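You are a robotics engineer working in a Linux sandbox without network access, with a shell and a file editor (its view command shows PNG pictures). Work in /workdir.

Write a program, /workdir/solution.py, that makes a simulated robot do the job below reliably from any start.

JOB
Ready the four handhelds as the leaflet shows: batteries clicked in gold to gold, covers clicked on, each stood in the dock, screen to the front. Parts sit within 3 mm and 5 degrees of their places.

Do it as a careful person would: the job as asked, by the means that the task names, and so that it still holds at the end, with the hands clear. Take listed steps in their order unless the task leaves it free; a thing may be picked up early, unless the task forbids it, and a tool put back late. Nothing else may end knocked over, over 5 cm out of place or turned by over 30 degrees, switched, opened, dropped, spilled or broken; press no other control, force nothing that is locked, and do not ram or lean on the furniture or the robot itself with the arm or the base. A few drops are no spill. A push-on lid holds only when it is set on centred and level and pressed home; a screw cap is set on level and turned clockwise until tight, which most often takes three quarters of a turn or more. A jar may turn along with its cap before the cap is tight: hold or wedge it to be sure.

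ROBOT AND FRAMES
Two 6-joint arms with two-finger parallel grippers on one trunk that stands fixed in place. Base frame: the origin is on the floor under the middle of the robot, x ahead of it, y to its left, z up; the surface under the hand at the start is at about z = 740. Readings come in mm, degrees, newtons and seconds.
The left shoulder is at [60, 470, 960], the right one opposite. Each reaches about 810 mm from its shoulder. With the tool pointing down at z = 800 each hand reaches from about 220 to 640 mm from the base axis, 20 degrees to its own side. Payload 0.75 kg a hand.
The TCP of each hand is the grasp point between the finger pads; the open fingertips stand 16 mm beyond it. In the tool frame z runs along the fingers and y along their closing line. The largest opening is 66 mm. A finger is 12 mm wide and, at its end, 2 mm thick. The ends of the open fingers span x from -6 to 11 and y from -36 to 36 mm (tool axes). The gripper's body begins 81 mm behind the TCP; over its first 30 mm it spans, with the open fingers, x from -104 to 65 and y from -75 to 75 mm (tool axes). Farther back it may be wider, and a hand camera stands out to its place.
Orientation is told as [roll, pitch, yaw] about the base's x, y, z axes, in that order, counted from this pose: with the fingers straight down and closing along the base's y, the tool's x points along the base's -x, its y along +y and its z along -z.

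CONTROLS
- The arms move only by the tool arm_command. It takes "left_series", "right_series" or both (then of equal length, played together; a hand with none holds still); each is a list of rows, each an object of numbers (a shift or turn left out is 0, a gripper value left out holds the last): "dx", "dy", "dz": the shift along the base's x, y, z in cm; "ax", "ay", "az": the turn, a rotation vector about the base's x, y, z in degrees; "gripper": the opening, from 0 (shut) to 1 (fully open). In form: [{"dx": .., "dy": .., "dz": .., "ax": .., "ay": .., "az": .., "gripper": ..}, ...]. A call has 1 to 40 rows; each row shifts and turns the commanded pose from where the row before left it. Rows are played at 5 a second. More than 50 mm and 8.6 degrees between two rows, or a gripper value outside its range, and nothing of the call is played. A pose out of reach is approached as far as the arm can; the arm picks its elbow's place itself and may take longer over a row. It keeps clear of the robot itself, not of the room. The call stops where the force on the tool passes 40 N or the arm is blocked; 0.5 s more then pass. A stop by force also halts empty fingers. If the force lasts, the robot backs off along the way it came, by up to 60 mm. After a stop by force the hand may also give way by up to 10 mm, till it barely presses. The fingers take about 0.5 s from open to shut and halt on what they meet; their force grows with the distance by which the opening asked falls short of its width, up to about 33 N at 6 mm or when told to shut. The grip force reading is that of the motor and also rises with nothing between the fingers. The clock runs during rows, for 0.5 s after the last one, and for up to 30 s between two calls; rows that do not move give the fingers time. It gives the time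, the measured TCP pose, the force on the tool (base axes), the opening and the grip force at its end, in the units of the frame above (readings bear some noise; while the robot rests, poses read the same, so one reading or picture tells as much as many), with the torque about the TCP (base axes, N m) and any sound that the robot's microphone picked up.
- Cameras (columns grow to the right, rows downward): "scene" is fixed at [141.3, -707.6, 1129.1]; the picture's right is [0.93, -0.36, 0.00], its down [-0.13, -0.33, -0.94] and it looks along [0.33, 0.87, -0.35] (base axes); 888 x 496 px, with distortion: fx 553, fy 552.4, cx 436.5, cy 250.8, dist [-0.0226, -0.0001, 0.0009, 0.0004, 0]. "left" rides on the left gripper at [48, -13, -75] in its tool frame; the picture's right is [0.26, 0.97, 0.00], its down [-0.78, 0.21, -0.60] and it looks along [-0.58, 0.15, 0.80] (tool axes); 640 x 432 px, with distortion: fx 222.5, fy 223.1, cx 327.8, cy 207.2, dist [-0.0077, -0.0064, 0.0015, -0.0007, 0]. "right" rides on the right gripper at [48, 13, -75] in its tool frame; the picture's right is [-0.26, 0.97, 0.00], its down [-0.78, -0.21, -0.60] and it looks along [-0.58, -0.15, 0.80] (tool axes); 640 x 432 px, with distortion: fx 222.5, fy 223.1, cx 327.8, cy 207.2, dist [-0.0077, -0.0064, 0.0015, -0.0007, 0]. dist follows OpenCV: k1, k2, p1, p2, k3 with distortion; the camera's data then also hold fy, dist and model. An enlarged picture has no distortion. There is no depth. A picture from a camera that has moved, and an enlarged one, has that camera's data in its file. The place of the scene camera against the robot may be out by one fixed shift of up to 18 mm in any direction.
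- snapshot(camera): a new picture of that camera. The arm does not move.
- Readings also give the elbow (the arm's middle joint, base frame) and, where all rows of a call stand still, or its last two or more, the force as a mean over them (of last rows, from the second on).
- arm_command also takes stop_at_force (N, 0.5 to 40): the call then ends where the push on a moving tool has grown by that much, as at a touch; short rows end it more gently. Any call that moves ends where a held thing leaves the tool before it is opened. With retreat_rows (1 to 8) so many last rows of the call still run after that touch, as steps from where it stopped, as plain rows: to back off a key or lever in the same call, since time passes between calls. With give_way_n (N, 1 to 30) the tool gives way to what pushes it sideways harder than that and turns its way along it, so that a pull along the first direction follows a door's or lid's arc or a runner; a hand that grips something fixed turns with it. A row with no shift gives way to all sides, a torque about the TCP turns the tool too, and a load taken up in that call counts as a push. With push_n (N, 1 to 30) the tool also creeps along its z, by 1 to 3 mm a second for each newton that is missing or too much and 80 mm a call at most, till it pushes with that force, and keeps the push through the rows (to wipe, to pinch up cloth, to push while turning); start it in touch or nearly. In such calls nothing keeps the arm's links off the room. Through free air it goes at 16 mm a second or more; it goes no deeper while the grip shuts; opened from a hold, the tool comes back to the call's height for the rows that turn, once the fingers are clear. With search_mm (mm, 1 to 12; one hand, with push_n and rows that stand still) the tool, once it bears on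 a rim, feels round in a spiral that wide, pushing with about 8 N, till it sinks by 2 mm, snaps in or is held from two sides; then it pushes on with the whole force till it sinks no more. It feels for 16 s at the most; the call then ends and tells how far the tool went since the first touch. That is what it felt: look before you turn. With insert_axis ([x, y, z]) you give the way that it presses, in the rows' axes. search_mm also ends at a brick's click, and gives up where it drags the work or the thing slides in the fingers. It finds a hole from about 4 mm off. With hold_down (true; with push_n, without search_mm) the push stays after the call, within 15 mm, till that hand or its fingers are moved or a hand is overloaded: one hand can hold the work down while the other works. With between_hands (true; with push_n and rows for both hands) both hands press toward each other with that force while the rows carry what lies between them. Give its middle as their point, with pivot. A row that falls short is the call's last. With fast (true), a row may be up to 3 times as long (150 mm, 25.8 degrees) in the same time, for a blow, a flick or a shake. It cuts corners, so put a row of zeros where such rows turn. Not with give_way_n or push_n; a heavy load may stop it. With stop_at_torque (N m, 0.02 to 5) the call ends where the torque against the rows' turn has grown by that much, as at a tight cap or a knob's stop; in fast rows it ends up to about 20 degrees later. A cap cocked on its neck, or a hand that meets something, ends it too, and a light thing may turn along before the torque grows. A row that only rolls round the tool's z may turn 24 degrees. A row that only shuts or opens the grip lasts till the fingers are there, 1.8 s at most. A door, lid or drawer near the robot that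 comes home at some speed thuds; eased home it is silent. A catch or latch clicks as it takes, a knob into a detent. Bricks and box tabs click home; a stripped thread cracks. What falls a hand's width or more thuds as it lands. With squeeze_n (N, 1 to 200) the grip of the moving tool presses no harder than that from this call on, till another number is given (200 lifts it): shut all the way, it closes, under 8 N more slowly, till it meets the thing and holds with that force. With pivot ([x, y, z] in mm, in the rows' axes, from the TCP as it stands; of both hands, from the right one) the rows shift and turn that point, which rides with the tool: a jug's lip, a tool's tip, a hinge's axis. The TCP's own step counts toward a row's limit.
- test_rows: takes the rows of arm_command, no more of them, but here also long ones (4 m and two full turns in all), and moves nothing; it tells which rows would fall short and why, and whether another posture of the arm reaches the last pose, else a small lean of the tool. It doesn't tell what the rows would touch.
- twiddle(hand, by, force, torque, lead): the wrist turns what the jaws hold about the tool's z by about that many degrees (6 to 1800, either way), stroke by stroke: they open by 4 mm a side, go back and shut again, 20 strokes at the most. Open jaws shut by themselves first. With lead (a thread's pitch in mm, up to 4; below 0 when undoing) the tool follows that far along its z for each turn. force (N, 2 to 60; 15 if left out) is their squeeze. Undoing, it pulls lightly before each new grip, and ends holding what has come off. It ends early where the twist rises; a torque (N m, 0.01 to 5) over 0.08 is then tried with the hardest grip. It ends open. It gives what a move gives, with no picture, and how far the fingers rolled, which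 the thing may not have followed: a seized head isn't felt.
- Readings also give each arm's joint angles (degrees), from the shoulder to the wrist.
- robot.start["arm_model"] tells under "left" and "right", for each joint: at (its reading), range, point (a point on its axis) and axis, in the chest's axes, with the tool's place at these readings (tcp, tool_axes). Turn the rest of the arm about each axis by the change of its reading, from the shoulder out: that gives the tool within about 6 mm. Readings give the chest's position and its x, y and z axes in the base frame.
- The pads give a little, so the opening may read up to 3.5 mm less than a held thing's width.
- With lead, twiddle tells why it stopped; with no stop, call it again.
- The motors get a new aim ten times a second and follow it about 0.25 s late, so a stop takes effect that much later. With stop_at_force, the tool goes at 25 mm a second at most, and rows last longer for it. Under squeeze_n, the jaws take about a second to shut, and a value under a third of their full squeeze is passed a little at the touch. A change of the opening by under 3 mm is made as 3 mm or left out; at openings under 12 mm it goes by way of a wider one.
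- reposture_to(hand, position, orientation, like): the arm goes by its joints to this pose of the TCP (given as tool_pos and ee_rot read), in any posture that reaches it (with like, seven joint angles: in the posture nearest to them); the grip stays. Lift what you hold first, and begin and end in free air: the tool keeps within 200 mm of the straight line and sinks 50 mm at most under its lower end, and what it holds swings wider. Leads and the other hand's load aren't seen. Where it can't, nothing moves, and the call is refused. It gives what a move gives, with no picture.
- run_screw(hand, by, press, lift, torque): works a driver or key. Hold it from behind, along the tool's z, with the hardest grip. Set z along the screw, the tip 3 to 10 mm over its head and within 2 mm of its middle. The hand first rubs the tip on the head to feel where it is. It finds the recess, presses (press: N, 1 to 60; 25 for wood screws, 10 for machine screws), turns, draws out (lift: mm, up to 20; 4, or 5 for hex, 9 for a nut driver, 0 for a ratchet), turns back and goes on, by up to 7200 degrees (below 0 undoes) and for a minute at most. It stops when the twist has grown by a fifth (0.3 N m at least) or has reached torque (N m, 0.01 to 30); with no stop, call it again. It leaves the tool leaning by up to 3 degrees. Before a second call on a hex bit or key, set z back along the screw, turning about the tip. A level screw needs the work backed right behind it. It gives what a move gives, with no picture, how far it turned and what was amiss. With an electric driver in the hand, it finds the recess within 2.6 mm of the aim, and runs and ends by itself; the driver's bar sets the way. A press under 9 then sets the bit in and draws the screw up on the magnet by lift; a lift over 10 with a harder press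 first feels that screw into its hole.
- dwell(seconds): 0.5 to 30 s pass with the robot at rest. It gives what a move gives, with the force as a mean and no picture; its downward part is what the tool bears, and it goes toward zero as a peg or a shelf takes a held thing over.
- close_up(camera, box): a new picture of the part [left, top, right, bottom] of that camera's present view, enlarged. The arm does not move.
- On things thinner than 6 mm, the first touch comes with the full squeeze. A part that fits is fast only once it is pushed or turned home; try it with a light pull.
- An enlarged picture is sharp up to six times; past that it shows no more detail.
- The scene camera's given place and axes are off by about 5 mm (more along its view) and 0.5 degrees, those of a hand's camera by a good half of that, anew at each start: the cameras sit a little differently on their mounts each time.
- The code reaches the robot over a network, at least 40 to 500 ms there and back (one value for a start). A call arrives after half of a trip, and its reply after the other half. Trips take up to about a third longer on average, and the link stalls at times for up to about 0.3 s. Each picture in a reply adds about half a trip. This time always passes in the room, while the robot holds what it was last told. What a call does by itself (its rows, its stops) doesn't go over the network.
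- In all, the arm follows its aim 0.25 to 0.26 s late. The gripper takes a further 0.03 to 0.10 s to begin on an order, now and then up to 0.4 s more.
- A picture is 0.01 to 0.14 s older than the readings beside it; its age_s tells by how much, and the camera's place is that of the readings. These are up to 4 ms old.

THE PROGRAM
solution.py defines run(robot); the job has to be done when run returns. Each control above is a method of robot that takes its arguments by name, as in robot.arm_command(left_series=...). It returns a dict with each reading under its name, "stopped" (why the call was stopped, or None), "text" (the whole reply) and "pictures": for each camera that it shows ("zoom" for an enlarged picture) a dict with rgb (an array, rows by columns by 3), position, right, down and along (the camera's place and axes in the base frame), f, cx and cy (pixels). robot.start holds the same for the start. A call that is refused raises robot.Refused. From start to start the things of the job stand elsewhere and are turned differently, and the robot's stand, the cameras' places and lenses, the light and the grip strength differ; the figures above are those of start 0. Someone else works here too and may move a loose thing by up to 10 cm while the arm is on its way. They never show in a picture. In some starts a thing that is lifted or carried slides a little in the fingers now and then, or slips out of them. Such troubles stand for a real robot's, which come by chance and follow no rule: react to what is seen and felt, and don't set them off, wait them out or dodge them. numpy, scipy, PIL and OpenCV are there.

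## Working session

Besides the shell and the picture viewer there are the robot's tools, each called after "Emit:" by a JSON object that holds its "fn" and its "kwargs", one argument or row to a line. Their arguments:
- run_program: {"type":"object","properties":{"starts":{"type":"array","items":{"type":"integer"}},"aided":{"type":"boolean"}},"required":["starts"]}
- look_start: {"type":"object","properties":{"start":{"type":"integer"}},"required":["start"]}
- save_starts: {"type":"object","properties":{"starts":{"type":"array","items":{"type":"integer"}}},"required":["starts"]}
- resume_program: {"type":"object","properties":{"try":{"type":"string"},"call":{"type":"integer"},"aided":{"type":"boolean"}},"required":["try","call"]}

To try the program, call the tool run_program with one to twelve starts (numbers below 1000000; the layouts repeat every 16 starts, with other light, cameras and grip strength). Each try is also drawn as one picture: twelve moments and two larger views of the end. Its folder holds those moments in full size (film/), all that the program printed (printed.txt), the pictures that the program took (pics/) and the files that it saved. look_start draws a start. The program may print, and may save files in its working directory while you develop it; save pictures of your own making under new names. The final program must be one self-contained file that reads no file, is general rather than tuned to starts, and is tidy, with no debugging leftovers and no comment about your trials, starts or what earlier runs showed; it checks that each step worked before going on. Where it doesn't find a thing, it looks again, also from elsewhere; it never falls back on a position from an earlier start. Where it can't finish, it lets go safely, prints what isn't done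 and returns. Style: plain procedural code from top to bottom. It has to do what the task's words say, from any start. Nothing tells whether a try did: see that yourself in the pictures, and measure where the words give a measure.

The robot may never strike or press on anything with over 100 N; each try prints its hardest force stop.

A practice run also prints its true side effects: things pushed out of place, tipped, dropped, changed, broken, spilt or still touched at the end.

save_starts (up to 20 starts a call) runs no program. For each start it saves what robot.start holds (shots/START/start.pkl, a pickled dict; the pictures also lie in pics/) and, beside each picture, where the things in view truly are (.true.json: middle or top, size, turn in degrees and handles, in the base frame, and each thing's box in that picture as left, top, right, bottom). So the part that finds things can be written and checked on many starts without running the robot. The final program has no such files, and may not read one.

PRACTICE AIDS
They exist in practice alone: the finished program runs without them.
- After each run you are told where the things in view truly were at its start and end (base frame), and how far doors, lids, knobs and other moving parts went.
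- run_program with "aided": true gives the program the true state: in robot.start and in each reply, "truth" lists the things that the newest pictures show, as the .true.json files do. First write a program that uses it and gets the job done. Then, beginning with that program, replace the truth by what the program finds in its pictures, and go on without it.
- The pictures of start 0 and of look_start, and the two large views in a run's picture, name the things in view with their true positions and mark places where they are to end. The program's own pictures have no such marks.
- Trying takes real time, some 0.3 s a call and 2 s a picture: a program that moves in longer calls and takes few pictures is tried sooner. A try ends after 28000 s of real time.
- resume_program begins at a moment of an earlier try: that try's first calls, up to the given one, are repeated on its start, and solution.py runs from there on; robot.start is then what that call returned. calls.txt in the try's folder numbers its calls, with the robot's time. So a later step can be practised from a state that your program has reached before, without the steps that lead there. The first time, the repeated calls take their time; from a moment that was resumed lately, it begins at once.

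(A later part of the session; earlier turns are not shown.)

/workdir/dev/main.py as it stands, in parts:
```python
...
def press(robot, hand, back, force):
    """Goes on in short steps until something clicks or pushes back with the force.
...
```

Emit:
{"fn": "run_program", "kwargs": {
  "starts": [352,364,362,360,365,368,380,354]
}}

```text
start 352: the program ran to its end; ended at 1176 s after 1034 calls; force stops 0; side effects: none; picture: runs/053_start352/film.png
truly, at the start (base frame, mm): charging dock middle [588.0, 170.0, 771.0], turned 107.0 degrees; handheld middle [389.0, 276.0, 750.0], turned -90.0 degrees; handheld middle [365.0, 189.0, 750.0], turned -98.0 degrees; handheld middle [373.0, 78.0, 750.0], turned -81.0 degrees; handheld middle [351.0, -26.0, 750.0], turned -80.0 degrees; battery middle [681.0, 438.0, 747.0], turned -147.0 degrees; battery cover middle [340.0, -123.0, 746.0], turned 48.0 degrees; battery middle [568.0, 600.0, 747.0], turned 7.0 degrees; battery cover middle [356.0, -265.0, 746.0], turned -53.0 degrees; battery middle [402.0, 398.0, 747.0], turned -84.0 degrees; battery cover middle [504.0, -151.0, 746.0], turned -159.0 degrees; battery middle [356.0, 622.0, 747.0], turned 168.0 degrees; battery cover middle [598.0, -190.0, 746.0], turned -91.0 degrees
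truly, at the end (base frame, mm): charging dock middle [588.0, 170.0, 771.0], turned 107.0 degrees; handheld middle [534.0, 291.0, 838.0], turned -73.0 degrees; handheld middle [560.0, 207.0, 838.0], turned -73.0 degrees; handheld middle [587.0, 123.0, 838.0], turned -73.0 degrees; handheld middle [613.0, 40.0, 838.0], turned -73.0 degrees; battery middle [574.0, 119.0, 841.0], turned -73.0 degrees; battery cover middle [596.0, 34.0, 840.0], turned -73.0 degrees; battery middle [600.0, 36.0, 841.0], turned -73.0 degrees; battery cover middle [517.0, 286.0, 840.0], turned 107.0 degrees; battery middle [548.0, 203.0, 841.0], turned -72.0 degrees; battery cover middle [570.0, 117.0, 840.0], turned -72.0 degrees; battery middle [521.0, 287.0, 841.0], turned -73.0 degrees; battery cover middle [544.0, 201.0, 840.0], turned 108.0 degrees
docked 4 calls 1034 mishaps ['269:the cover is not where it was.']

start 364: the program ran to its end; ended at 1439 s after 1207 calls; force stops 0; side effects: none; picture: runs/053_start364/film.png
truly, at the start (base frame, mm): charging dock middle [643.0, 102.0, 771.0], turned -102.0 degrees; handheld middle [432.0, 270.0, 750.0], turned -80.0 degrees; handheld middle [450.0, 170.0, 750.0], turned -80.0 degrees; handheld middle [428.0, 69.0, 750.0], turned -90.0 degrees; handheld middle [411.0, -49.0, 750.0], turned -114.0 degrees; battery middle [460.0, 608.0, 747.0], turned 71.0 degrees; battery cover middle [419.0, -161.0, 746.0], turned -94.0 degrees; battery middle [360.0, 589.0, 747.0], turned 50.0 degrees; battery cover middle [428.0, -270.0, 746.0], turned -110.0 degrees; battery middle [675.0, 344.0, 747.0], turned -107.0 degrees; battery cover middle [643.0, -180.0, 746.0], turned 38.0 degrees; battery middle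 [558.0, 417.0, 747.0], turned 23.0 degrees; battery cover middle [622.0, -276.0, 746.0], turned -66.0 degrees
truly, at the end (base frame, mm): charging dock middle [643.0, 102.0, 771.0], turned -102.0 degrees; handheld middle [649.0, 56.0, 838.0], turned 78.0 degrees; handheld middle [631.0, -31.0, 838.0], turned 78.0 degrees; handheld middle [667.0, 141.0, 838.0], turned 78.0 degrees; handheld middle [685.0, 228.0, 838.0], turned 78.0 degrees; battery middle [680.0, 139.0, 841.0], turned 78.0 degrees; battery cover middle [666.0, 53.0, 840.0], turned -102.0 degrees; battery middle [662.0, 54.0, 841.0], turned 78.0 degrees; battery cover middle [648.0, -35.0, 840.0], turned 78.0 degrees; battery middle [698.0, 226.0, 841.0], turned 78.0 degrees
docked 4 calls 1207 mishaps ['581:the cover lies another way round.']

start 362: the program ran to its end; ended at 1676 s after 1198 calls; force stops 0; side effects: none; picture: runs/053_start362/film.png
truly, at the start (base frame, mm): charging dock middle [517.0, -97.0, 771.0], turned -84.0 degrees; handheld middle [308.0, 69.0, 750.0], turned -88.0 degrees; handheld middle [350.0, -38.0, 750.0], turned -81.0 degrees; handheld middle [351.0, -133.0, 750.0], turned -88.0 degrees; handheld middle [298.0, -214.0, 750.0], turned -85.0 degrees; battery middle [384.0, 371.0, 747.0], turned 3.0 degrees; battery cover middle [289.0, -296.0, 746.0], turned -102.0 degrees; battery middle [617.0, 251.0, 747.0], turned -15.0 degrees; battery cover middle [322.0, -388.0, 746.0], turned -107.0 degrees; battery middle [433.0, 176.0, 747.0], turned -137.0 degrees; battery cover middle [570.0, -354.0, 746.0], turned -79.0 degrees; battery middle [271.0, 200.0, 747.0], turned 156.0 degrees; battery cover middle [471.0, -484.0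, 746.0], turned -105.0 degrees; leaflet middle [756.0, -180.0, 873.0], turned -94.0 degrees
truly, at the end (base frame, mm): charging dock middle [517.0, -97.0, 771.0], turned -84.0 degrees; handheld middle [545.0, -227.0, 838.0], turned 96.0 degrees; handheld middle [518.0, 36.0, 838.0], turned 96.0 degrees; handheld middle [536.0, -139.0, 838.0], turned 96.0 degrees; handheld middle [527.0, -52.0, 838.0], turned 96.0 degrees; battery middle [540.0, -50.0, 841.0], turned 96.0 degrees; battery cover middle [545.0, -50.0, 840.0], turned 96.0 degrees; battery middle [549.0, -138.0, 841.0], turned 96.0 degrees; battery cover middle [553.0, -137.0, 840.0], turned -84.0 degrees; battery middle [558.0, -226.0, 841.0], turned 96.0 degrees; battery cover middle [562.0, -226.0, 840.0], turned 96.0 degrees; battery middle [532.0, 38.0, 841.0], turned 96.0 degrees
docked 4 calls 1198 mishaps []

start 360: the program ran to its end; ended at 1334 s after 1114 calls; force stops 0; side effects: none; picture: runs/053_start360/film.png
truly, at the start (base frame, mm): charging dock middle [475.0, -6.0, 771.0], turned -95.0 degrees; handheld middle [299.0, 232.0, 750.0], turned -97.0 degrees; handheld middle [272.0, 91.0, 750.0], turned -70.0 degrees; handheld middle [312.0, -35.0, 750.0], turned -88.0 degrees; handheld middle [264.0, -143.0, 750.0], turned -87.0 degrees; battery middle [316.0, 324.0, 747.0], turned -142.0 degrees; battery cover middle [242.0, -241.0, 746.0], turned -91.0 degrees; battery middle [205.0, 376.0, 747.0], turned 37.0 degrees; battery cover middle [265.0, -356.0, 746.0], turned -100.0 degrees; battery middle [516.0, 252.0, 747.0], turned -174.0 degrees; battery cover middle [416.0, -252.0, 746.0], turned -101.0 degrees; battery middle [409.0, 533.0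, 747.0], turned 56.0 degrees; battery cover middle [391.0, -364.0, 746.0], turned -114.0 degrees; leaflet middle [704.0, 92.0, 873.0], turned -84.0 degrees
truly, at the end (base frame, mm): charging dock middle [475.0, -6.0, 771.0], turned -95.0 degrees; handheld middle [478.0, -139.0, 838.0], turned 85.0 degrees; handheld middle [486.0, -52.0, 838.0], turned 85.0 degrees; handheld middle [501.0, 124.0, 838.0], turned 85.0 degrees; handheld middle [494.0, 37.0, 838.0], turned 85.0 degrees; battery middle [491.0, -140.0, 841.0], turned 85.0 degrees; battery middle [507.0, 36.0, 841.0], turned 85.0 degrees; battery cover middle [495.0, -141.0, 840.0], turned -95.0 degrees; battery middle [515.0, 123.0, 841.0], turned 85.0 degrees; battery cover middle [519.0, 122.0, 840.0], turned -95.0 degrees; battery middle [499.0, -53.0, 841.0], turned 85.0 degrees; battery cover middle [511.0, 35.0, 840.0], turned -95.0 degrees
docked 4 calls 1114 mishaps ['122:the left hand was stopped: stopped in row 1 (left hand): the held thing left the tool; the commanded pose is now the measured one.', '697:the handheld is not where it was.']

start 365: the program ran to its end; ended at 1341 s after 971 calls; force stops 0; side effects: none; picture: runs/053_start365/film.png
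truly, at the start (base frame, mm): charging dock middle [593.0, -52.0, 771.0], turned -94.0 degrees; handheld middle [377.0, 164.0, 750.0], turned -93.0 degrees; handheld middle [392.0, 33.0, 750.0], turned 91.0 degrees; handheld middle [396.0, -72.0, 750.0], turned -89.0 degrees; handheld middle [375.0, -183.0, 750.0], turned -73.0 degrees; battery middle [406.0, 411.0, 747.0], turned -113.0 degrees; battery cover middle [329.0, -302.0, 746.0], turned -15.0 degrees; battery middle [323.0, 402.0, 747.0], turned -155.0 degrees; battery cover middle [382.0, -438.0, 746.0], turned -83.0 degrees; battery middle [386.0, 246.0, 747.0], turned 170.0 degrees; battery cover middle [524.0, -287.0, 746.0], turned -85.0 degrees; battery middle [618.0, 336.0, 747.0], turned -3.0 degrees; battery cover middle [595.0, -394.0, 746.0], turned -112.0 degrees
truly, at the end (base frame, mm): charging dock middle [593.0, -52.0, 771.0], turned -94.0 degrees; handheld middle [599.0, -185.0, 838.0], turned 86.0 degrees; handheld middle [605.0, -98.0, 838.0], turned 86.0 degrees; handheld middle [618.0, 79.0, 838.0], turned 86.0 degrees; handheld middle [612.0, -9.0, 838.0], turned 86.0 degrees; battery middle [612.0, -186.0, 841.0], turned 86.0 degrees; battery cover middle [629.0, -10.0, 840.0], turned 86.0 degrees; battery middle [625.0, -10.0, 841.0], turned 86.0 degrees; battery cover middle [616.0, -186.0, 840.0], turned -94.0 degrees; battery middle [631.0, 78.0, 841.0], turned 86.0 degrees; battery cover middle [635.0, 78.0, 840.0], turned -94.0 degrees; battery middle [618.0, -99.0, 841.0], turned 86.0 degrees
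docked 4 calls 971 mishaps []

start 368: the program ran to its end; ended at 1245 s after 1091 calls; force stops 0; side effects: none; picture: runs/053_start368/film.png
truly, at the start (base frame, mm): charging dock middle [588.0, 170.0, 771.0], turned 107.0 degrees; handheld middle [389.0, 276.0, 750.0], turned -90.0 degrees; handheld middle [365.0, 189.0, 750.0], turned -98.0 degrees; handheld middle [373.0, 78.0, 750.0], turned -81.0 degrees; handheld middle [351.0, -26.0, 750.0], turned -80.0 degrees; battery middle [681.0, 438.0, 747.0], turned -147.0 degrees; battery cover middle [340.0, -123.0, 746.0], turned 48.0 degrees; battery middle [568.0, 600.0, 747.0], turned 7.0 degrees; battery cover middle [356.0, -265.0, 746.0], turned -53.0 degrees; battery middle [402.0, 398.0, 747.0], turned -84.0 degrees; battery cover middle [504.0, -151.0, 746.0], turned -159.0 degrees; battery middle [356.0, 622.0, 747.0], turned 168.0 degrees; battery cover middle [598.0, -190.0, 746.0], turned -91.0 degrees
truly, at the end (base frame, mm): charging dock middle [588.0, 170.0, 771.0], turned 107.0 degrees; handheld middle [534.0, 291.0, 838.0], turned -73.0 degrees; handheld middle [560.0, 207.0, 838.0], turned -73.0 degrees; handheld middle [586.0, 123.0, 838.0], turned -73.0 degrees; handheld middle [613.0, 39.0, 838.0], turned -73.0 degrees; battery middle [574.0, 119.0, 841.0], turned -72.0 degrees; battery cover middle [517.0, 285.0, 840.0], turned 107.0 degrees; battery cover middle [544.0, 201.0, 840.0], turned 108.0 degrees; battery middle [548.0, 202.0, 841.0], turned -72.0 degrees; battery cover middle [597.0, 33.0, 840.0], turned 107.0 degrees; battery middle [521.0, 287.0, 841.0], turned -73.0 degrees; battery cover middle [570.0, 118.0, 840.0], turned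 108.0 degrees
docked 4 calls 1091 mishaps []

start 380: the program ran to its end; ended at 1305 s after 1124 calls; force stops 0; side effects: none; picture: runs/053_start380/film.png
truly, at the start (base frame, mm): charging dock middle [643.0, 102.0, 771.0], turned -102.0 degrees; handheld middle [432.0, 270.0, 750.0], turned -80.0 degrees; handheld middle [450.0, 170.0, 750.0], turned -80.0 degrees; handheld middle [428.0, 69.0, 750.0], turned -90.0 degrees; handheld middle [411.0, -49.0, 750.0], turned -114.0 degrees; battery middle [460.0, 608.0, 747.0], turned 71.0 degrees; battery cover middle [419.0, -161.0, 746.0], turned -94.0 degrees; battery middle [360.0, 589.0, 747.0], turned 50.0 degrees; battery cover middle [428.0, -270.0, 746.0], turned -110.0 degrees; battery middle [675.0, 344.0, 747.0], turned -107.0 degrees; battery cover middle [643.0, -180.0, 746.0], turned 38.0 degrees; battery middle [558.0, 417.0, 747.0], turned 23.0 degrees; battery cover middle [622.0, -276.0, 746.0], turned -66.0 degrees
truly, at the end (base frame, mm): charging dock middle [643.0, 102.0, 771.0], turned -102.0 degrees; handheld middle [631.0, -31.0, 838.0], turned 78.0 degrees; handheld middle [649.0, 56.0, 838.0], turned 78.0 degrees; handheld middle [667.0, 142.0, 838.0], turned 78.0 degrees; handheld middle [685.0, 228.0, 838.0], turned 78.0 degrees; battery middle [680.0, 139.0, 841.0], turned 78.0 degrees; battery cover middle [648.0, -34.0, 840.0], turned -102.0 degrees; battery middle [644.0, -33.0, 841.0], turned 78.0 degrees; battery cover middle [666.0, 53.0, 840.0], turned 78.0 degrees; battery middle [698.0, 225.0, 841.0], turned 78.0 degrees; battery cover middle [684.0, 139.0, 840.0], turned 78.0 degrees; battery cover middle [702.0, 224.0, 840.0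], turned 78.0 degrees
docked 4 calls 1124 mishaps []

start 354: the program ran to its end; ended at 1443 s after 1085 calls; force stops 0; side effects: none; picture: runs/053_start354/film.png
truly, at the start (base frame, mm): charging dock middle [557.0, 74.0, 771.0], turned -105.0 degrees; handheld middle [312.0, 230.0, 750.0], turned -82.0 degrees; handheld middle [296.0, 121.0, 750.0], turned -97.0 degrees; handheld middle [316.0, 12.0, 750.0], turned -88.0 degrees; handheld middle [313.0, -87.0, 750.0], turned -75.0 degrees; battery middle [335.0, 373.0, 747.0], turned -39.0 degrees; battery cover middle [298.0, -198.0, 746.0], turned 151.0 degrees; battery middle [454.0, 377.0, 747.0], turned -169.0 degrees; battery cover middle [415.0, -373.0, 746.0], turned -97.0 degrees; battery middle [546.0, 374.0, 747.0], turned 61.0 degrees; battery cover middle [532.0, -185.0, 746.0], turned -54.0 degrees; battery middle [374.0, 520.0, 747.0], turned 91.0 degrees; battery cover middle [392.0, -266.0, 746.0], turned -100.0 degrees
truly, at the end (base frame, mm): charging dock middle [557.0, 74.0, 771.0], turned -105.0 degrees; handheld middle [537.0, -59.0, 838.0], turned 75.0 degrees; handheld middle [606.0, 196.0, 838.0], turned 75.0 degrees; handheld middle [560.0, 27.0, 838.0], turned 75.0 degrees; handheld middle [583.0, 112.0, 838.0], turned 75.0 degrees; battery middle [549.0, -62.0, 841.0], turned 75.0 degrees; battery cover middle [623.0, 192.0, 840.0], turned 75.0 degrees; battery cover middle [600.0, 107.0, 840.0], turned -105.0 degrees; battery middle [619.0, 193.0, 841.0], turned 75.0 degrees; battery middle [596.0, 109.0, 841.0], turned 75.0 degrees; battery cover middle [553.0, -63.0, 840.0], turned -105.0 degrees
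docked 4 calls 1085 mishaps ['354:the cover is not where it was.']
```

```bash
cd /workdir; for f in runs/053_*; do echo $f $(grep -c "Not done" $f/trace.txt) clicks $(grep -c "press.* 32 .*True" $f/trace.txt) $(grep -E "^(drag|turn_over|survey)" $f/trace.txt | cut -d' ' -f1 | sort | uniq -c | tr '\n' ' '); done; cat runs/053_start352/printed.txt | tail -5; ls runs/053_start352/film
```

```text
runs/053_start352 0 clicks 8 3 survey
runs/053_start354 0 clicks 8 3 survey
runs/053_start360 0 clicks 8 1 drag 4 survey
runs/053_start362 0 clicks 8 1 drag 2 survey
runs/053_start364 0 clicks 8 2 drag 3 survey
runs/053_start365 0 clicks 8 2 survey
runs/053_start368 0 clicks 7 2 survey
runs/053_start380 0 clicks 8 1 drag 3 survey
docked 4 calls 1034 mishaps ['269:the cover is not where it was.']
00_0s.png
01_37s.png
02_103s.png
03_144s.png
04_203s.png
05_293s.png
06_406s.png
07_564s.png
08_772s.png
09_903s.png
10_1055s.png
11_1176s.png
```

View /workdir/runs/053_start352/film.png

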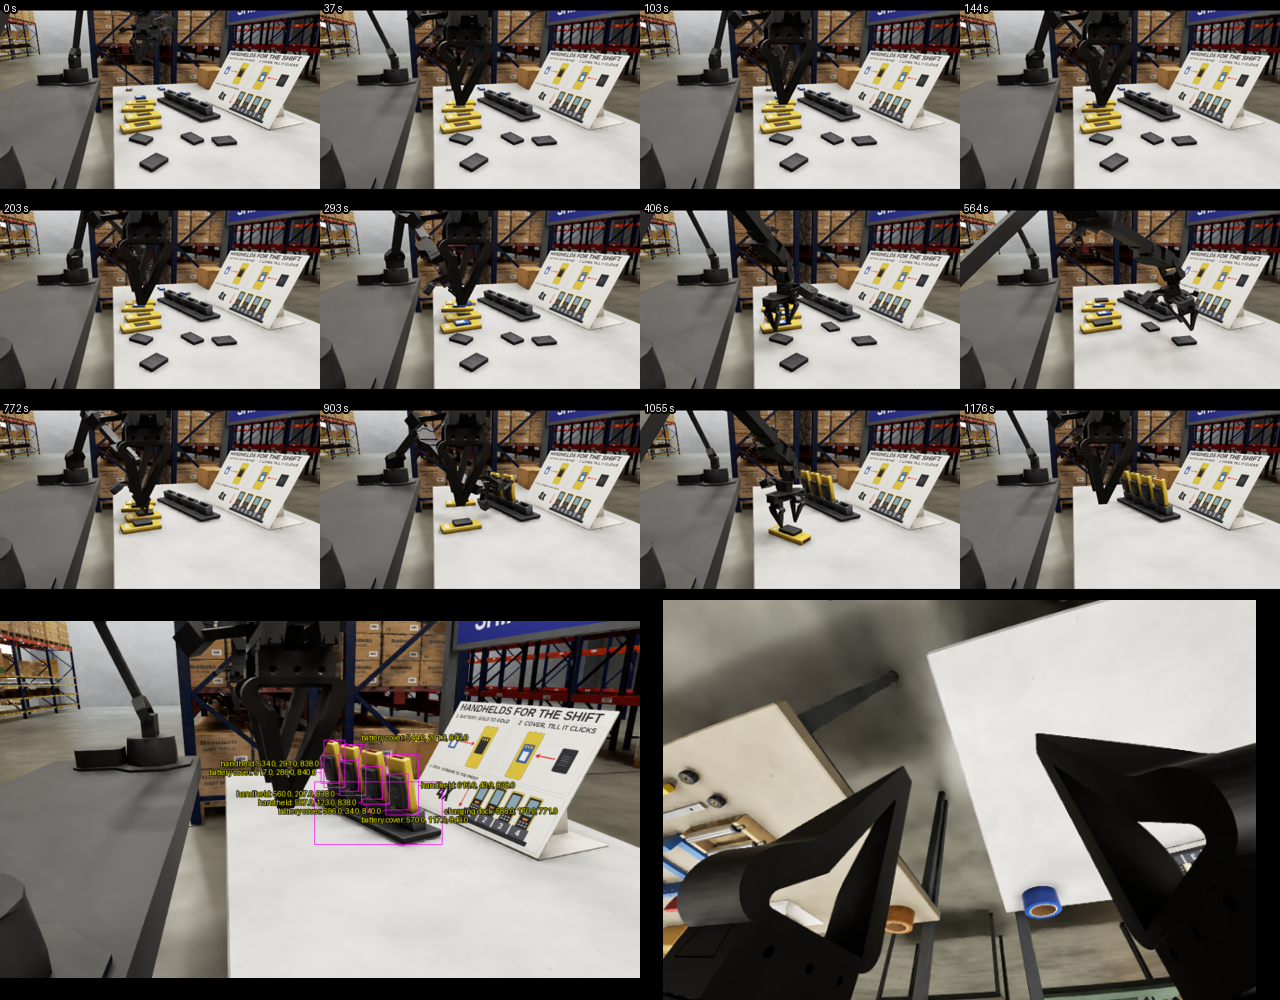

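```bash
cd /workdir && grep -E "^(move_part|fit_part)|press" runs/053_start368/trace.txt | cut -c1-150 | head -50; for f in 352 354 364 360; do echo == $f; grep -B6 -A14 "^Looking" runs/053_start$f/trace.txt | cut -c1-170 | grep -v "^    " ; done
```

```text
move_part @94 t=158 left [ 0.  3. 16.] [-180.    0.  -90.] battery[404.7 398.9 747. ] handheld[367.1 189.1 750. ] [ 0.  6. 12.] [0. 0. 0.]
fit_part @119 t=215 left battery[372.2 193.3 804.5] handheld[367.1 189.1 750. ] [ 0.  6. 12.] [0. 0. 0.]
  press @138 9 [0.9 0.1 0.7] F [-2.5  3.3 10.3] False
  press @147 32 [1.1 0.4 0.2] F [-1.2  0.7 33.5] False
move_part @152 t=242 left [ 0.  3. 16.] [-180.    0.  -90.] battery[358.9 624.8 747. ] handheld[391.5 277.1 750. ] [ 0.  6. 12.] [0. 0. 0.]
fit_part @175 t=271 left battery[397.2 279.6 806. ] handheld[391.5 277.1 750. ] [ 0.  6. 12.] [0. 0. 0.]
  press @193 9 [-0.2  0.6  0.1] F [-4.1  2.4  9.9] False
  press @196 32 [-0.1  0.6 -0.7] F [ 0.9 -2.6 13.2] True
move_part @201 t=291 left [ 0.  -4.9 16.1] [180. -10.  90.] battery[573.2 602.9 747. ] handheld[352.6 -27.1 750. ] [ 0.  6. 12.] [0. 0. 0.]
fit_part @225 t=320 left battery[358.1 -28.6 814. ] handheld[352.6 -27.1 750. ] [ 0.  6. 12.] [0. 0. 0.]
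  press @245 9 [-0.5  1.5  1. ] F [-1.4  1.5  9.3] False
  press @247 32 [-0.9  1.4  0.2] F [-1.2  0.6 14.9] True
move_part @252 t=342 left [ 0.  -8.1 15.1] [180. -30.  90.] battery[687.6 436.9 747. ] handheld[374.6  76.9 750. ] [ 0.  6. 12.] [0. 0. 0.]
fit_part @278 t=383 left battery[382.5  77.8 812.5] handheld[374.6  76.9 750. ] [ 0.  6. 12.] [0. 0. 0.]
  press @297 9 [-0.1  0.2  2.6] F [-3.1  3.7 10.9] False
  press @317 9 [0.5 0.8 1.7] F [-1.7  3.5 10.5] False
  press @322 32 [0.3 1.  1.3] F [ 0.3 -1.8 23.8] True
move_part @327 t=424 right [ 0.  -4.9 12.6] [180. -10.  90.] cover[ 506.1 -153.1  746.2] handheld[349.4 -23.9 750.7] [ 0.   6.  16.3] [0. 0. 0.]
fit_part @354 t=463 right cover[356.2 -25.3 804.2] handheld[349.4 -23.9 750.7] [ 0.   6.  16.3] [0. 0. 0.]
  press @374 9 [0.6 0.8 0.5] F [-1.9 -4.3  9.5] False
  press @377 32 [ 0.9  1.1 -0.4] F [ 0.3  1.6 19.6] True
move_part @382 t=486 right [ 0.  -3.  12.5] [180.   0.  90.] cover[ 357.4 -267.   746.2] handheld[351.6 -24.8 750.5] [ 0.   6.  28.8] [ 0.  0. 90.]
  press @423 6 [ 0.7 -0.7 -0.4] F [-4.9 -9.1  7. ] False
move_part @426 t=532 left [ 0.   4.9 12.6] [-180.  -10.  -90.] cover[358.2 -24.7 779.2] handheld[367.1 190.5 750.2] [ 0.   6.  16.3] [0. 0. 0.]
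fit_part @452 t=566 left cover[373.2 187.2 805.5] handheld[367.1 190.5 750.2] [ 0.   6.  16.3] [0. 0. 0.]
  press @472 9 [-0.1 -0.2  1.1] F [ 1.   0.  13.2] False
  press @474 32 [ 0.  -0.  -0.2] F [-2.6  2.8 18.1] True
move_part @479 t=588 right [ 0.   3.  12.5] [-180.    0.  -90.] cover[ 341.3 -124.3  746.2] handheld[351.7 -25.1 750.7] [ 0.   6.  28.8] [  0.   0. -9
  press @520 6 [ 1.  -0.1 -0.3] F [-0.5  0.2  6.5] False
move_part @523 t=636 left [ 0.  -4.9 12.6] [180. -10.  90.] cover[358.6 -24.2 779.3] handheld[390.1 278.1 750.9] [ 0.   6.  16.3] [  0.   0. 180.]
fit_part @548 t=669 left cover[397.  276.1 806.7] handheld[390.1 278.1 750.9] [ 0.   6.  16.3] [  0.   0. 180.]
  press @564 9 [ 0.5 -0.8  6.8] F [-2.4  0.6  9.2] False
  press @582 9 [-1.1  0.7  7.1] F [-5.   1.8 10.2] False
  press @603 9 [-1.6  0.6  0.4] F [-0.8  1.3  9.9] False
  press @606 32 [-1.7  0.6 -0.4] F [-3.2  2.5 16.8] True
move_part @611 t=719 right [ 0.   6.6 12.3] [-180.  -20.  -90.] cover[ 600.5 -192.1  746.2] handheld[351.7 -24.9 750.7] [ 0.   6.  28.8] [  0.   0. -9
  press @651 6 [-0.7 -0.8 -0.1] F [-2.1 -3.8  6.4] False
move_part @654 t=770 left [ 0.  -4.9 12.6] [180. -10.  90.] cover[357.1 -24.5 779.1] handheld[372.5  83.5 750.6] [ 0.   6.  16.3] [0. 0. 0.]
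fit_part @679 t=806 left cover[377.1  81.4 804.9] handheld[372.5  83.5 750.6] [ 0.   6.  16.3] [0. 0. 0.]
  press @699 9 [ 1.  -1.6  0.8] F [-2.7  2.9  9.1] False
  press @703 32 [ 1.1 -1.2 -0.4] F [-1.4 -0.1 19.5] True
  press @746 6 [-4.8 -5.2 30.8] F [-2.8 -3.8 13.5] False
  press @766 6 [-0.5 -0.3  2.5] F [-8.5  5.1  5. ] False
  press @770 14 [-0.6 -1.5  2.2] F [-10.8   6.   13.7] False
  press @820 6 [-0.6 -1.4  0.8] F [-12.3  10.4   5.5] False
  press @859 6 [-1.9  1.4  1.6] F [-4.5  3.9  8.1] False
  press @898 6 [-3.  -4.6 36.5] F [-6.6  2.8 15.2] False
  press @914 6 [-3.7 -2.  33.4] F [-11.1   4.9  13.9] False
  press @942 6 [ 1.4 -0.6  4.3] F [-5.6  3.9 12.8] False
  press @943 14 [ 1.4 -0.6  4.3] F [-7.3  2.7 15.8] False
== 352
   >> 259 None ['heard: snap']
  press @259 32 [-0.1 -0.7 -0.1] F [-0.1  1.2 14.9] True
  see #264 handheld ['battery'] 267/1.00 moved [ 1.  -0.2  0.2] [ 0.1 -0.1  0.1] at [374.1  77.7 750.2] [  0.1  -0.2 -81. ] 
move_part @264 t=312 right [ 0.  -4.9 12.6] [180. -10.  90.] cover[ 506.8 -152.4  746.2] handheld[352.9 -25.4 750.4] [ 0.   6.  16.3] [0. 0. 0.]
pick @264 t=312 right cover[ 506.8 -152.4  746.2] [ 0.  -4.9 12.6] [180. -10.  90.]
  see #269 cover [] 0/0.00 0/0.00 moved [-35.5   0.1  20.9] [ -4.    1.3 -19.3] at [ 506.8 -152.4  746.2] [ 0.   0.  20.8] 
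Looking the table over again: the cover is not where it was.
withdraw @269 t=324
survey @270 t=328
found in 12s []
move_part @315 t=385 right [ 0.  -3.  12.5] [180.   0.  90.] cover[ 341.8 -123.8  746.2] handheld[353.1 -26.8 750. ] [ 0.   6.  16.3] [0. 0. 0.]
pick @315 t=385 right cover[ 341.8 -123.8  746.2] [ 0.  -3.  12.5] [180.   0.  90.]
== 354
  see #340 handheld ['battery', 'cover'] 294/0.99 moved [ 1.  -0.7 -0.3] [-0.2  0.2 -0.1] at [308.  -90.4 751. ] [  0.4   0.4 -75.4] 
move_part @340 t=458 right [ 0.  -1.  13.8] [180.  10.  90.] cover[ 529.5 -189.   746.2] handheld[312.8   9.9 751.5] [ 0.   6.  16.3] [  0.   0. 180.]
pick @340 t=458 right cover[ 529.5 -189.   746.2] [ 0.  -1.  13.8] [180.  10.  90.]
  see #344 cover [] 156/1.00 moved [1.  1.4 1.1] [0.  0.2 0. ] at [ 527.7 -189.   747.4] [  0.    0.2 125.6] 
  approach @352 22 True [-0.2 -0.1 -0.4  0.2 -0.2  0. ] F [1.5 0.6 2.3]
  see #354 cover [] 11/0.07 16/0.10 moved [-16.6  18.6  -4.6] [ 0.2 -0.2 -7.2] at [ 527.7 -189.   747.4] [  0.    0.2 125.6] 
Looking the table over again: the cover is not where it was.
withdraw @354 t=478
survey @356 t=483
  stands False [-352.4 -139.2 -180.5] [107.1 -28.6 171.6]
  stands False [-264.4 -139.2 -180.5] [107.1 -28.6 171.6]
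  stands False [-176.4 -139.2 -180.5] [107.1 -28.6 171.6]
  stands False [ -88.4 -139.2 -180.5] [107.1 -28.6 171.6]
found in 11s []
== 364
  press @568 9 [ 0.  -0.   0.3] F [-1.5  2.5 10.7] False
   >> 571 None ['heard: snap']
  press @571 32 [ 0.4  0.4 -0.6] F [-2.8  1.9 18.1] True
  see #576 handheld ['battery', 'cover'] 299/0.99 moved [ 0.4 -0.  -0.5] [-0.4 -0.2 -0.2] at [445.1 269.2 749.4] [  0.2  -0.2 -81. ] 
drag @576 t=649 right cover[ 653.  -186.2  746.2] [ -7.   -5.5 -19.2] [ 0.  36.  37.9] 
  see #581 cover [] 70/0.47 70/0.47 moved [-5.3  0.  -9.3] [-1.5  0.3  0.8] at [ 653.  -186.2  746.2] [180.    0.   37.9] 
Looking the table over again: the cover lies another way round.
withdraw @581 t=665
survey @582 t=672
  stands False [-103.7 -142.1 -191.3] [106.1 -21.4 174. ]
  stands False [ -15.7 -142.1 -191.3] [106.1 -21.4 174. ]
  stands False [  72.3 -142.1 -191.3] [106.1 -21.4 174. ]
  stands False [ 160.3 -142.1 -191.3] [106.1 -21.4 174. ]
  stands False [  -9.8 -151.6 -226.8] [106.1 -20.8 174.2]
  stands False [  78.2 -151.6 -226.8] [106.1 -20.8 174.2]
  stands False [ 166.2 -151.6 -226.8] [106.1 -20.8 174.2]
  stands False [ 254.2 -151.6 -226.8] [106.1 -20.8 174.2]
  stands False [-330.5 -139.5 -181.5] [ 105.4   12.5 -176.6]
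  stands False [-242.5 -139.5 -181.5] [ 105.4   12.5 -176.6]
  stands False [-154.5 -139.5 -181.5] [ 105.4   12.5 -176.6]
  stands False [ -66.5 -139.5 -181.5] [ 105.4   12.5 -176.6]
== 360
  see #103 battery [] 115/0.94 moved [-0.2 -1.   1.2] [ 0.2  0.2 -0.3] at [319.1 325.2 748.2] [   0.2    0.2 -141.7] 
  approach @109 22 True [ 2.2 -1.2  0.6 -0.2 -0.5 -0.1] F [-0.2 -0.9  2.8]
  see #111 battery [] 116/0.95 moved [-0.2 -0.3 -0. ] [0.  0.1 0.1] at [319.1 325.5 748.2] [   0.2    0.2 -141.6] 
  approach @117 0 True [-1.3  0.  -1.  -0.1  0.3 -0.2] F [-0.7 -1.3  2.5]
  see #121 battery [] 11/0.19 66/0.88 moved [  6.7   0.6 -29.3] [ 9.3  5.1 -6.1] at [310.6 323.  750.8] [   8.8    4.9 -147.8] 
   >> 122 stopped in row 1 (left hand): the held thing left the tool; the commanded pose is now the measured one []
Looking the table over again: the left hand was stopped: stopped in row 1 (left hand): the held thing left the tool; the commanded pose is now the measured one.
withdraw @122 t=174
survey @126 t=180
found in 8s []
--
pick @675 t=777 left handheld[301.8 231.  750.7] [ 0.  3. 11.] [-180.    0.  -90.]
  see #679 handheld ['battery', 'cover'] 269/0.90 moved [-0.4  0.1  0. ] [-0.2 -0.  -0.1] at [301.9 231.3 750.7] [ -0.3   0.2 -96.8] 
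  approach @685 22 True [-0.4  0.6 -0.   0.1  0.1  0. ] F [-1.   1.2  2.1]
  see #687 handheld ['battery', 'cover'] 244/0.95 moved [ 0.1  0.  -0.1] [ 0.  -0.1  0. ] at [302.  231.2 750.6] [ -0.3   0.1 -96.8] 
  approach @693 0 True [ 0.1  0.1 -0.5  0.1  0.  -0.3] F [-0.9  2.9  2.3]
  see #697 handheld ['battery', 'cover'] 41/0.38 48/0.40 moved [-4.1 -5.8 -4.7] [12.3  2.   4. ] at [300.6 233.4 781.9] [ -0.5   0.5 -97.1] 
Looking the table over again: the handheld is not where it was.
withdraw @697 t=798
   >> 698 stopped in row 1 (left hand): the held thing left the tool; the commanded pose is now the measured one []
survey @701 t=803
  stands False [ -52.7 -142.9 -194. ] [106.4 -23.5 173.3]
  stands False [  35.3 -142.9 -194. ] [106.4 -23.5 173.3]
  stands False [ 123.3 -142.9 -194. ] [106.4 -23.5 173.3]
  stands False [ 211.3 -142.9 -194. ] [106.4 -23.5 173.3]
  stands False [-284.4 -140.3 -184.4] [105.1  -7.3 178. ]
  stands False [-196.4 -140.3 -184.4] [105.1  -7.3 178. ]
  stands False [-108.4 -140.3 -184.4] [105.1  -7.3 178. ]
  stands False [ -20.4 -140.3 -184.4] [105.1  -7.3 178. ]
  stands False [-173.8 -130.3 -147.1] [105.1  -7.1 178.1]
  stands False [ -85.8 -130.3 -147.1] [105.1  -7.1 178.1]
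  stands False [   2.2 -130.3 -147.1] [105.1  -7.1 178.1]
```

```bash
cd /workdir && cat src/1_base.py
```

```text
"""Readies four handhelds: batteries in, covers on, each stood in the dock.

Lengths are in mm and poses are 4x4 matrices in the base frame. Things are found by fitting the
edges of small models to hand-camera pictures. The same pictures calibrate the soft arms.
"""
from itertools import combinations, islice, permutations, product

import cv2
import numpy as np

DEG = np.pi / 180
TABLE = 740.0
SIDE = {"left": 1.0, "right": -1.0}
OTHER = {"left": "right", "right": "left"}

ARMS = {}       # hand -> readings, calibration and what it holds
THINGS = []     # what lies or stands on the table, each a dict with kind and pose
CLICKED = []    # the kinds of the parts that were heard to click in
MISSES = []     # the poses at which a thing could not be got hold of
GROUND = []     # points at which things were found to lie on the table


class Mishap(Exception):
    """A step did not work: the table has to be looked over before going on."""


# ---------------------------------------------------------------- poses

def rot(vector):
    return cv2.Rodrigues(np.asarray(vector, float))[0]


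def rotvec(matrix):
    return cv2.Rodrigues(np.ascontiguousarray(matrix[:3, :3]))[0].ravel()


def pose(rotation, position):
    result = np.eye(4)
    result[:3, :3], result[:3, 3] = rotation, position
    return result


def frame(x=0.0, y=0.0, z=0.0, roll=0.0, pitch=0.0, yaw=0.0):
    return pose(rot([0, 0, yaw * DEG]) @ rot([0, pitch * DEG, 0]) @ rot([roll * DEG, 0, 0]), [x, y, z])


def inv(p):
    return pose(p[:3, :3].T, -p[:3, :3].T @ p[:3, 3])


def apply(p, points):
    return np.asarray(points) @ p[:3, :3].T + p[:3, 3]


def shifted(p, vector):
    return pose(p[:3, :3], p[:3, 3] + vector)


def raised(p, height):
    return shifted(p, [0, 0, height])


def nudged(p, step):
    """The pose after a shift and a turn about its own origin, both in the outer axes."""
    return pose(rot(step[3:]) @ p[:3, :3], p[:3, 3] + step[:3])


def difference(a, b):
    """The step that nudges b onto a."""
    return np.r_[a[:3, 3] - b[:3, 3], rotvec(a[:3, :3] @ b[:3, :3].T)]


def distance(a, b):
    return np.linalg.norm(a[:3, 3] - b[:3, 3])


def angle(a, b):
    return np.linalg.norm(difference(a, b)[3:]) / DEG


def unit(vectors):
    return vectors / (np.linalg.norm(vectors, axis=-1, keepdims=True) + 1e-12)


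# ---------------------------------------------------------------- the arms

DOWN = frame(pitch=180)
UPPER_ARM, FOREARM, HAND = np.array([59.55, 0.0, 300.0]), 300.0, 199.8
JOINT_MIN = np.radians([-175, -104, 16, -175, 8, -175])
JOINT_MAX = np.radians([175, 70, 178, 175, 126, 175])

# Calibration of one arm: joint offsets, sag per N m, shift of the base, the camera's turn on its mount.
OFFSET, SAG, SHIFT, MOUNT = slice(0, 6), slice(6, 12), slice(12, 15), slice(15, 18)
CAL_START = np.r_[np.zeros(6), np.radians([0, 0, -0.12, -0.4, -0.4, 0]), np.zeros(6)]
CAL_SPREAD = np.r_[np.radians([0.8, 0.8, 0.8, 3, 3, 3, 0.01, 0.04, 0.08, 0.3, 0.2, 0.01]),
                   [6, 6, 5], np.radians([0.25, 0.25, 0.25])]


def shoulder(hand):
    return np.array([60.0, 470.0 * SIDE[hand], 960.0])


def chain(hand, q):
    """The tool's pose, and a point on the axis and the axis of every joint."""
    s = -SIDE[hand]
    r1 = rot([0, 0, s * q[0]])
    r3 = r1 @ rot([0, q[1] + q[2], 0])
    r4 = r3 @ rot([0, 0, s * q[3]])
    r6 = r4 @ rot([0, q[4], 0]) @ rot([0, 0, s * q[5]])
    base = shoulder(hand)
    elbow = base + r1 @ rot([0, q[1], 0]) @ UPPER_ARM
    wrist = elbow + r3[:, 2] * FOREARM
    axes = np.array([[0, 0, s], r1[:, 1], r1[:, 1], s * r3[:, 2], r4[:, 1], s * r6[:, 2]])
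    return pose(r6, wrist + r6[:, 2] * HAND), np.array([base, base, elbow, wrist, wrist, wrist]), axes


def joints_for(hand, tool):
    """Joint angles of the nominal arm, elbow up; beyond its reach the arm is stretched."""
    s = -SIDE[hand]
    wrist = tool[:3, 3] - HAND * tool[:3, 2] - shoulder(hand)
    upper, crook = np.linalg.norm(UPPER_ARM), np.arctan2(UPPER_ARM[0], UPPER_ARM[2])
    bend = np.arccos(np.clip((wrist @ wrist - upper ** 2 - FOREARM ** 2) / (2 * upper * FOREARM), -1, 1))
    q1 = np.arctan2(wrist[1], wrist[0])
    q2 = (np.arctan2(np.hypot(*wrist[:2]), wrist[2]) - crook
          - np.arctan2(FOREARM * np.sin(bend), upper + FOREARM * np.cos(bend)))
    q3 = bend + crook
    m = (rot([0, 0, q1]) @ rot([0, q2 + q3, 0])).T @ tool[:3, :3]
    return np.array([s * q1, q2, q3, s * np.arctan2(m[1, 2], m[0, 2]), np.arccos(np.clip(m[2, 2], -1, 1)),
                     s * np.arctan2(m[2, 1], -m[2, 0])])


def weight_torques(hand, q):
    tool, points, axes = chain(hand, q)
    centres = np.array([(points[1] + points[2]) / 2, (points[2] + points[3]) / 2, apply(tool, [-10, 0, -115])])
    weights = np.array([7.8, 7.4, 7.4]) * (np.array([1, 2, 5]) >= np.arange(6)[:, None])
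    levers = np.einsum("jk,jki->ji", weights, centres - points[:, None]) / 1000
    return levers[:, 0] * axes[:, 1] - levers[:, 1] * axes[:, 0]


def joint_errors(hand, q):
    cal = ARMS[hand]["cal"]
    return cal[OFFSET] + cal[SAG] * weight_torques(hand, q)


def tool_at(hand, q):
    """Where the tool truly is when the joints read q."""
    return shifted(chain(hand, q + joint_errors(hand, q))[0], ARMS[hand]["cal"][SHIFT])


def tool_now(hand):
    return tool_at(hand, ARMS[hand]["q"])


def mount(hand):
    arm = ARMS[hand]
    return nudged(arm["mount"], np.r_[arm["mount shift"], arm["cal"][MOUNT]])


def solve(hand, tool):
    """What the joints have to read for the tool to be truly at this pose."""
    q = joints_for(hand, shifted(tool, -ARMS[hand]["cal"][SHIFT]))
    return q - joint_errors(hand, q)


def spare(hand, tool):
    """Degrees left at the tightest joint, or mm left of the arm's length if that is less."""
    cal = ARMS[hand]["cal"]
    tool = shifted(tool, -cal[SHIFT])
    q = joints_for(hand, tool) - cal[OFFSET]
    length = np.linalg.norm(UPPER_ARM) + FOREARM - np.linalg.norm(apply(tool, [0, 0, -HAND]) - shoulder(hand))
    return min((q - JOINT_MIN).min() / DEG, (JOINT_MAX - q).min() / DEG, length)


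def read_tool(reply, hand):
    return frame(*reply[hand + "_tool_pos"], *reply[hand + "_ee_rot"]) @ DOWN


def read_camera(picture):
    u, _, vt = np.linalg.svd(np.array([picture["right"], picture["down"], picture["along"]]).T)
    return pose(u @ vt, picture["position"])


def take_readings(reply):
    for hand, arm in ARMS.items():
        arm.update(q=joints_for(hand, read_tool(reply, hand)), width=reply[hand + "_grip_width"],
                   force=np.array(reply[hand + "_force"]))
    return reply


def start_arms(start):
    for hand in SIDE:
        picture = start["pictures"][hand]
        ARMS[hand] = {"cal": CAL_START.copy(), "mount": inv(read_tool(start, hand)) @ read_camera(picture),
                      "mount shift": np.zeros(3), "lens": (picture["f"], np.array([picture["cx"], picture["cy"]])),
                      "held": None, "grasp": None, "clicked": False, "adrift": True}
    take_readings(start)
    for hand, arm in ARMS.items():
        arm["aim"] = aim_for(hand, arm["q"])


# ---------------------------------------------------------------- shapes

# Cross-sections of a finger from its tip back: z, range of x, range of y beyond half the opening.
FINGER = [(14.5, (-2, 9), (0, 2.8)), (-17, (-13, 15.5), (2, 16)), (-33, (-19, 21), (3, 24)),
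          (-52, (-23, 27), (3, 27)), (-78, (-30, 26), (0, 34))]

SIZE = {"handheld": np.array([55.8, 148, 20]), "battery": np.array([36, 58, 14.0]),
        "cover": np.array([45, 67, 12.5]), "dock": np.array([364, 106, 18.0])}
PARTS = ["battery", "cover"]
SEAT = {"battery": frame(0, 6, 12), "cover": frame(0, 6, 16.3)}     # in the handheld; +y is its gold, upper end
CUP_SIZE = np.array([72, 36, 42.0])
CUPS = [frame(88 * (k - 1.5), 4, 50.3, roll=-12) for k in range(4)]  # middle of each rim; -y is the dock's front
WALLS = [(0, 70.5, 34.6, 45), (90, 34.6, 70.5, 42), (180, 70.5, 34.6, 38), (270, 34.6, 70.5, 42)]
HALF_TURN = frame(yaw=180)
OVER = frame(pitch=180)                                              # turns a handheld over about its length
SLOTS = [cup @ frame(z=40, roll=90) @ OVER for cup in CUPS]          # a handheld that stands in the cup
LEAN = frame(0, -74, -1.2, roll=3) @ frame(0, 74)                    # how it leans there when it is let go
YELLOW, BLUE, LIGHT, DARK = range(4)                                 # colours; the first three are also picture channels
COLOUR = {"handheld": YELLOW, "battery": BLUE, "cover": DARK, "dock": DARK}

# Labels, panels and contacts as boxes that just stand out of a thing: middle, size and colour.
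PATCHES = {"handheld": [((0, -52, 10), (34, 12, 0.4), LIGHT), ((0, 6, 10), (36, 58, 0.4), DARK),
                        ((0, 0, -10), (47, 137, 0.4), DARK)],
           "battery": [((0, -8, 7), (23, 31, 0.4), LIGHT), ((0, 23.2, 1.2), (28, 12, 12), LIGHT)]}


def finger_sections(width, side):
    return np.array([[[x, side * (width / 2 + y), z] for x in xs for y in ys] for z, xs, ys in FINGER])


def boxes_of(thing, at=None):
    """The thing as solid boxes, each a pose and a size."""
    at = thing["pose"] if at is None else at
    boxes = [(at, SIZE[thing["kind"]])] + [(at @ SEAT[part], SIZE[part]) for part in thing["parts"]]
    if thing["kind"] == "dock":
        boxes += [(at @ cup @ frame(z=-CUP_SIZE[2] / 2), CUP_SIZE) for cup in CUPS]
    return boxes


def box_points(at, size, step):
    """Points on the surface of a box."""
    grid = np.array(list(product(*[np.linspace(-1, 1, 2 + int(side / step)) for side in size])))
    return apply(at, grid[np.abs(grid).max(1) == 1] * size / 2)


def coloured_boxes(kind, parts, at):
    """A thing as boxes, each a pose, a size and a colour."""
    boxes = [(*box, COLOUR[kind]) for box in boxes_of(new_thing(kind, at))]
    boxes += [(at @ frame(*middle), np.array(size), colour) for middle, size, colour in PATCHES.get(kind, [])]
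    return boxes + [box for part in parts for box in coloured_boxes(part, [], at @ SEAT[part])]


def skin_of(thing):
    """Points strewn evenly over the thing's surface, with their outward directions and colours."""
    boxes, rng, skin = coloured_boxes(thing["kind"], thing["parts"], frame()), np.random.default_rng(0), []
    for (at, size, colour), out in product(boxes, np.r_[np.eye(3), -np.eye(3)]):
        count = 130 * size[out == 0].prod() / SIZE[thing["kind"]][:2].prod()
        for point in apply(at, np.where(out, out, rng.uniform(-1, 1, (round(count), 3))) * size / 2):
            if all((np.abs(apply(inv(other), point)) > extent / 2 - 0.01).any() for other, extent, _ in boxes):
                skin.append((point, at[:3, :3] @ out, colour))
    return [np.array(column) for column in zip(*skin)]


def outline_edges(at, size, radius, channel, sign, foot=1.0):
    """Edges of a rounded box, seen where they form its outline; foot weighs those of the underside."""
    edges, half, axes = [], size / 2 - radius, np.eye(3)
    for k, si, sj in product(range(3), (-1, 1), (-1, 1)):
        n1, n2 = si * axes[(k + 1) % 3], sj * axes[(k + 2) % 3]
        middle, along = (n1 + n2) * half, axes[k] * half
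        weight = foot if (n1 + n2)[2] < 0 else 1.0
        if weight:
            edges.append((apply(at, middle - along), apply(at, middle + along), at[:3, :3] @ n1, at[:3, :3] @ n2,
                          radius, True, channel, sign, weight))
    return edges


def patch_edges(at, width, length, channel, sign, sides=4):
    """Edges of a rectangle on a face that looks along the z of at; the fourth side is the one at +y."""
    half = np.array([width, length, 0]) / 2
    edges = []
    for out in np.array([[1, 0, 0], [-1, 0, 0], [0, -1, 0], [0, 1, 0]])[:sides]:
        along = np.abs(out[[1, 0, 2]]) * half
        edges.append((apply(at, out * half - along), apply(at, out * half + along), at[:3, 2], at[:3, :3] @ out,
                      0.0, False, channel, sign, 1.0))
    return edges


def battery_edges(at):
    edges = outline_edges(at, SIZE["battery"], 1.4, BLUE, 1) + patch_edges(at @ frame(0, -8, 7.1), 22.2, 30.2, BLUE, -1)
    for x in (-10, 0, 10):
        edges += patch_edges(at @ frame(x, 23.5, 7.2), 6.1, 11, BLUE, -1, sides=3)
    return edges


def cover_edges(at):
    edges = outline_edges(at, SIZE["cover"], 1.5, LIGHT, -1, foot=0.15)
    for y in (-12, -6, 0, 6, 12):
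        edges += patch_edges(at @ frame(0, y, 6.75), 24, 1.6, LIGHT, 1)[2:]
    return edges


def underside_edges(kind):
    """From below, a battery shows only the gold on its end, and a cover the dark inner walls of its hollow."""
    if kind == "battery":
        gold = [edge for x in (-10, 0, 10) for edge in patch_edges(frame(x, 29.1, roll=-90), 6.1, 11, BLUE, -1, sides=2)]
        return outline_edges(OVER, SIZE[kind], 1.4, BLUE, 1) + gold
    edges = outline_edges(OVER, SIZE[kind], 1.5, LIGHT, -1, foot=0.15)
    for turn in range(0, 360, 90):
        length, depth = (37.5, 60) if turn % 180 == 0 else (60, 37.5)
        edges += patch_edges(frame(yaw=turn) @ frame(0, depth / 2, -1.5, roll=90), length - 4, 9.5, LIGHT, -1)[2:]
    return edges


def handheld_edges(parts):
    edges = (outline_edges(frame(), SIZE["handheld"], 4.5, YELLOW, 1)
             + patch_edges(frame(0, -52, 10.1), 34.1, 12.1, YELLOW, -1)             # the label
             + patch_edges(OVER @ frame(0, 0, 10.1), 46.8, 136.6, YELLOW, -1)       # the front panel
             + patch_edges(OVER @ frame(0, 30.4, 10.1), 42.2, 66.6, LIGHT, 1)       # the screen
             + patch_edges(OVER @ frame(0, -15.9, 10.1), 26, 9.4, YELLOW, 1))       # the orange key
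    if "cover" in parts:
        return edges + cover_edges(SEAT["cover"])
    if "battery" in parts:
        return edges + battery_edges(SEAT["battery"])
    edges += patch_edges(frame(0, 6.1, 4.9), 36.6, 58.4, YELLOW, -1)
    for x in (-10, 0, 10):
        edges += patch_edges(frame(x, 29.5, 5.2), 6.1, 9.1, LIGHT, 1)
    return edges


def dock_edges():
    edges = outline_edges(frame(z=1), SIZE["dock"] - [0, 0, 2], 4, LIGHT, -1, foot=0.15)
    for cup in CUPS:
        for turn, width, depth, height in WALLS:
            wall = cup @ frame(yaw=turn) @ frame(0, -depth / 2, -height / 2, roll=90)
            edges += patch_edges(wall, width, height, LIGHT, -1)[2 * bool(turn % 180):]
        edges += patch_edges(cup @ frame(0, -17.5, -17.3, roll=90), 14, 14, LIGHT, -1)       # the number
        for x in (-10, 0, 10):
            edges += patch_edges(cup @ frame(x, 0, -33.5), 4.5, 4.5, YELLOW, 1)              # the contacts
    return edges


def sample_edges(edges, step):
    """Edges as arrays of points along them."""
    counts = [max(2, int(np.linalg.norm(e[1] - e[0]) / step)) for e in edges]
    start, end, *rest = [np.repeat(np.array(column), counts, axis=0) for column in zip(*edges)]
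    share = np.concatenate([(np.arange(n) + 0.75) / (n + 0.5) for n in counts])[:, None]
    model = dict(zip(("n1", "n2", "radius", "outline", "channel", "sign", "weight"), rest))
    return dict(model, point=start + share * (end - start), along=unit(end - start))


def model_of(thing, from_below=False):
    """The thing's edge points, and the boxes by which it hides its own edges."""
    kind, parts = thing["kind"], thing["parts"]
    if kind == "handheld":
        rim = [(frame(22.5 * s, 0, 8), np.array([8, 100, 4])) for s in (-1, 1)]
        rim += [(frame(0, 6.1 + 33.4 * s, 8), np.array([50, 8, 4])) for s in (-1, 1)]
        solid = [(frame(z=-2.5), np.array([51, 143, 11]))] + [(SEAT[part], SIZE[part] - 1.6) for part in parts[-1:]]
        return sample_edges(handheld_edges(parts), 3), rim + solid
    if kind == "dock":
        walls = [(cup @ frame(yaw=turn) @ frame(0, 3 - depth / 2, -height / 2 - 1), np.array([width - 2, 4, height]))
                 for cup in CUPS for turn, width, depth, height in WALLS]
        return sample_edges(dock_edges(), 4), walls
    if from_below:
        return sample_edges(underside_edges(kind), 3), []
    return sample_edges(battery_edges(frame()) if kind == "battery" else cover_edges(frame()), 3), []


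def new_thing(kind, at, parts=(), slot=None, on=None):
    """A handheld may have parts and stand in a slot of the dock; a thing that is not seated may be on another."""
    return {"kind": kind, "pose": at, "parts": list(parts), "slot": slot, "on": on}


def things(kind):
    return [thing for thing in THINGS if thing["kind"] == kind]


def other_places(thing):
    """The poses of the other things of its kind, loose or fitted."""
    fitted = [other["pose"] @ SEAT[thing["kind"]] for other in THINGS if thing["kind"] in other["parts"]]
    return fitted + [other["pose"] for other in things(thing["kind"]) if other is not thing]


def docked():
    return [handheld for handheld in things("handheld") if handheld["slot"] is not None]


def undocked():
    return [handheld for handheld in things("handheld") if handheld["parts"] == PARTS and handheld["slot"] is None]


def slot_pose(slot):
    return things("dock")[0]["pose"] @ SLOTS[slot]


def forget(thing):
    THINGS[:] = [other for other in THINGS if other is not thing]


def inset(at):
    """How far the pose lies within the area that is known to be table."""
    return cv2.pointPolygonTest(cv2.convexHull(np.float32(GROUND)), (float(at[0, 3]), float(at[1, 3])), True)


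def flat(thing, at):
    """The pose of the thing when it lies level on the table near this pose, with the same face up."""
    level = frame(at[0, 3], at[1, 3], yaw=np.arctan2(-at[0, 1], at[1, 1]) / DEG, pitch=180 * (at[2, 2] < 0))
    return raised(level, TABLE - min(place[2, 3] - size[2] / 2 for place, size in boxes_of(thing, level)))
```

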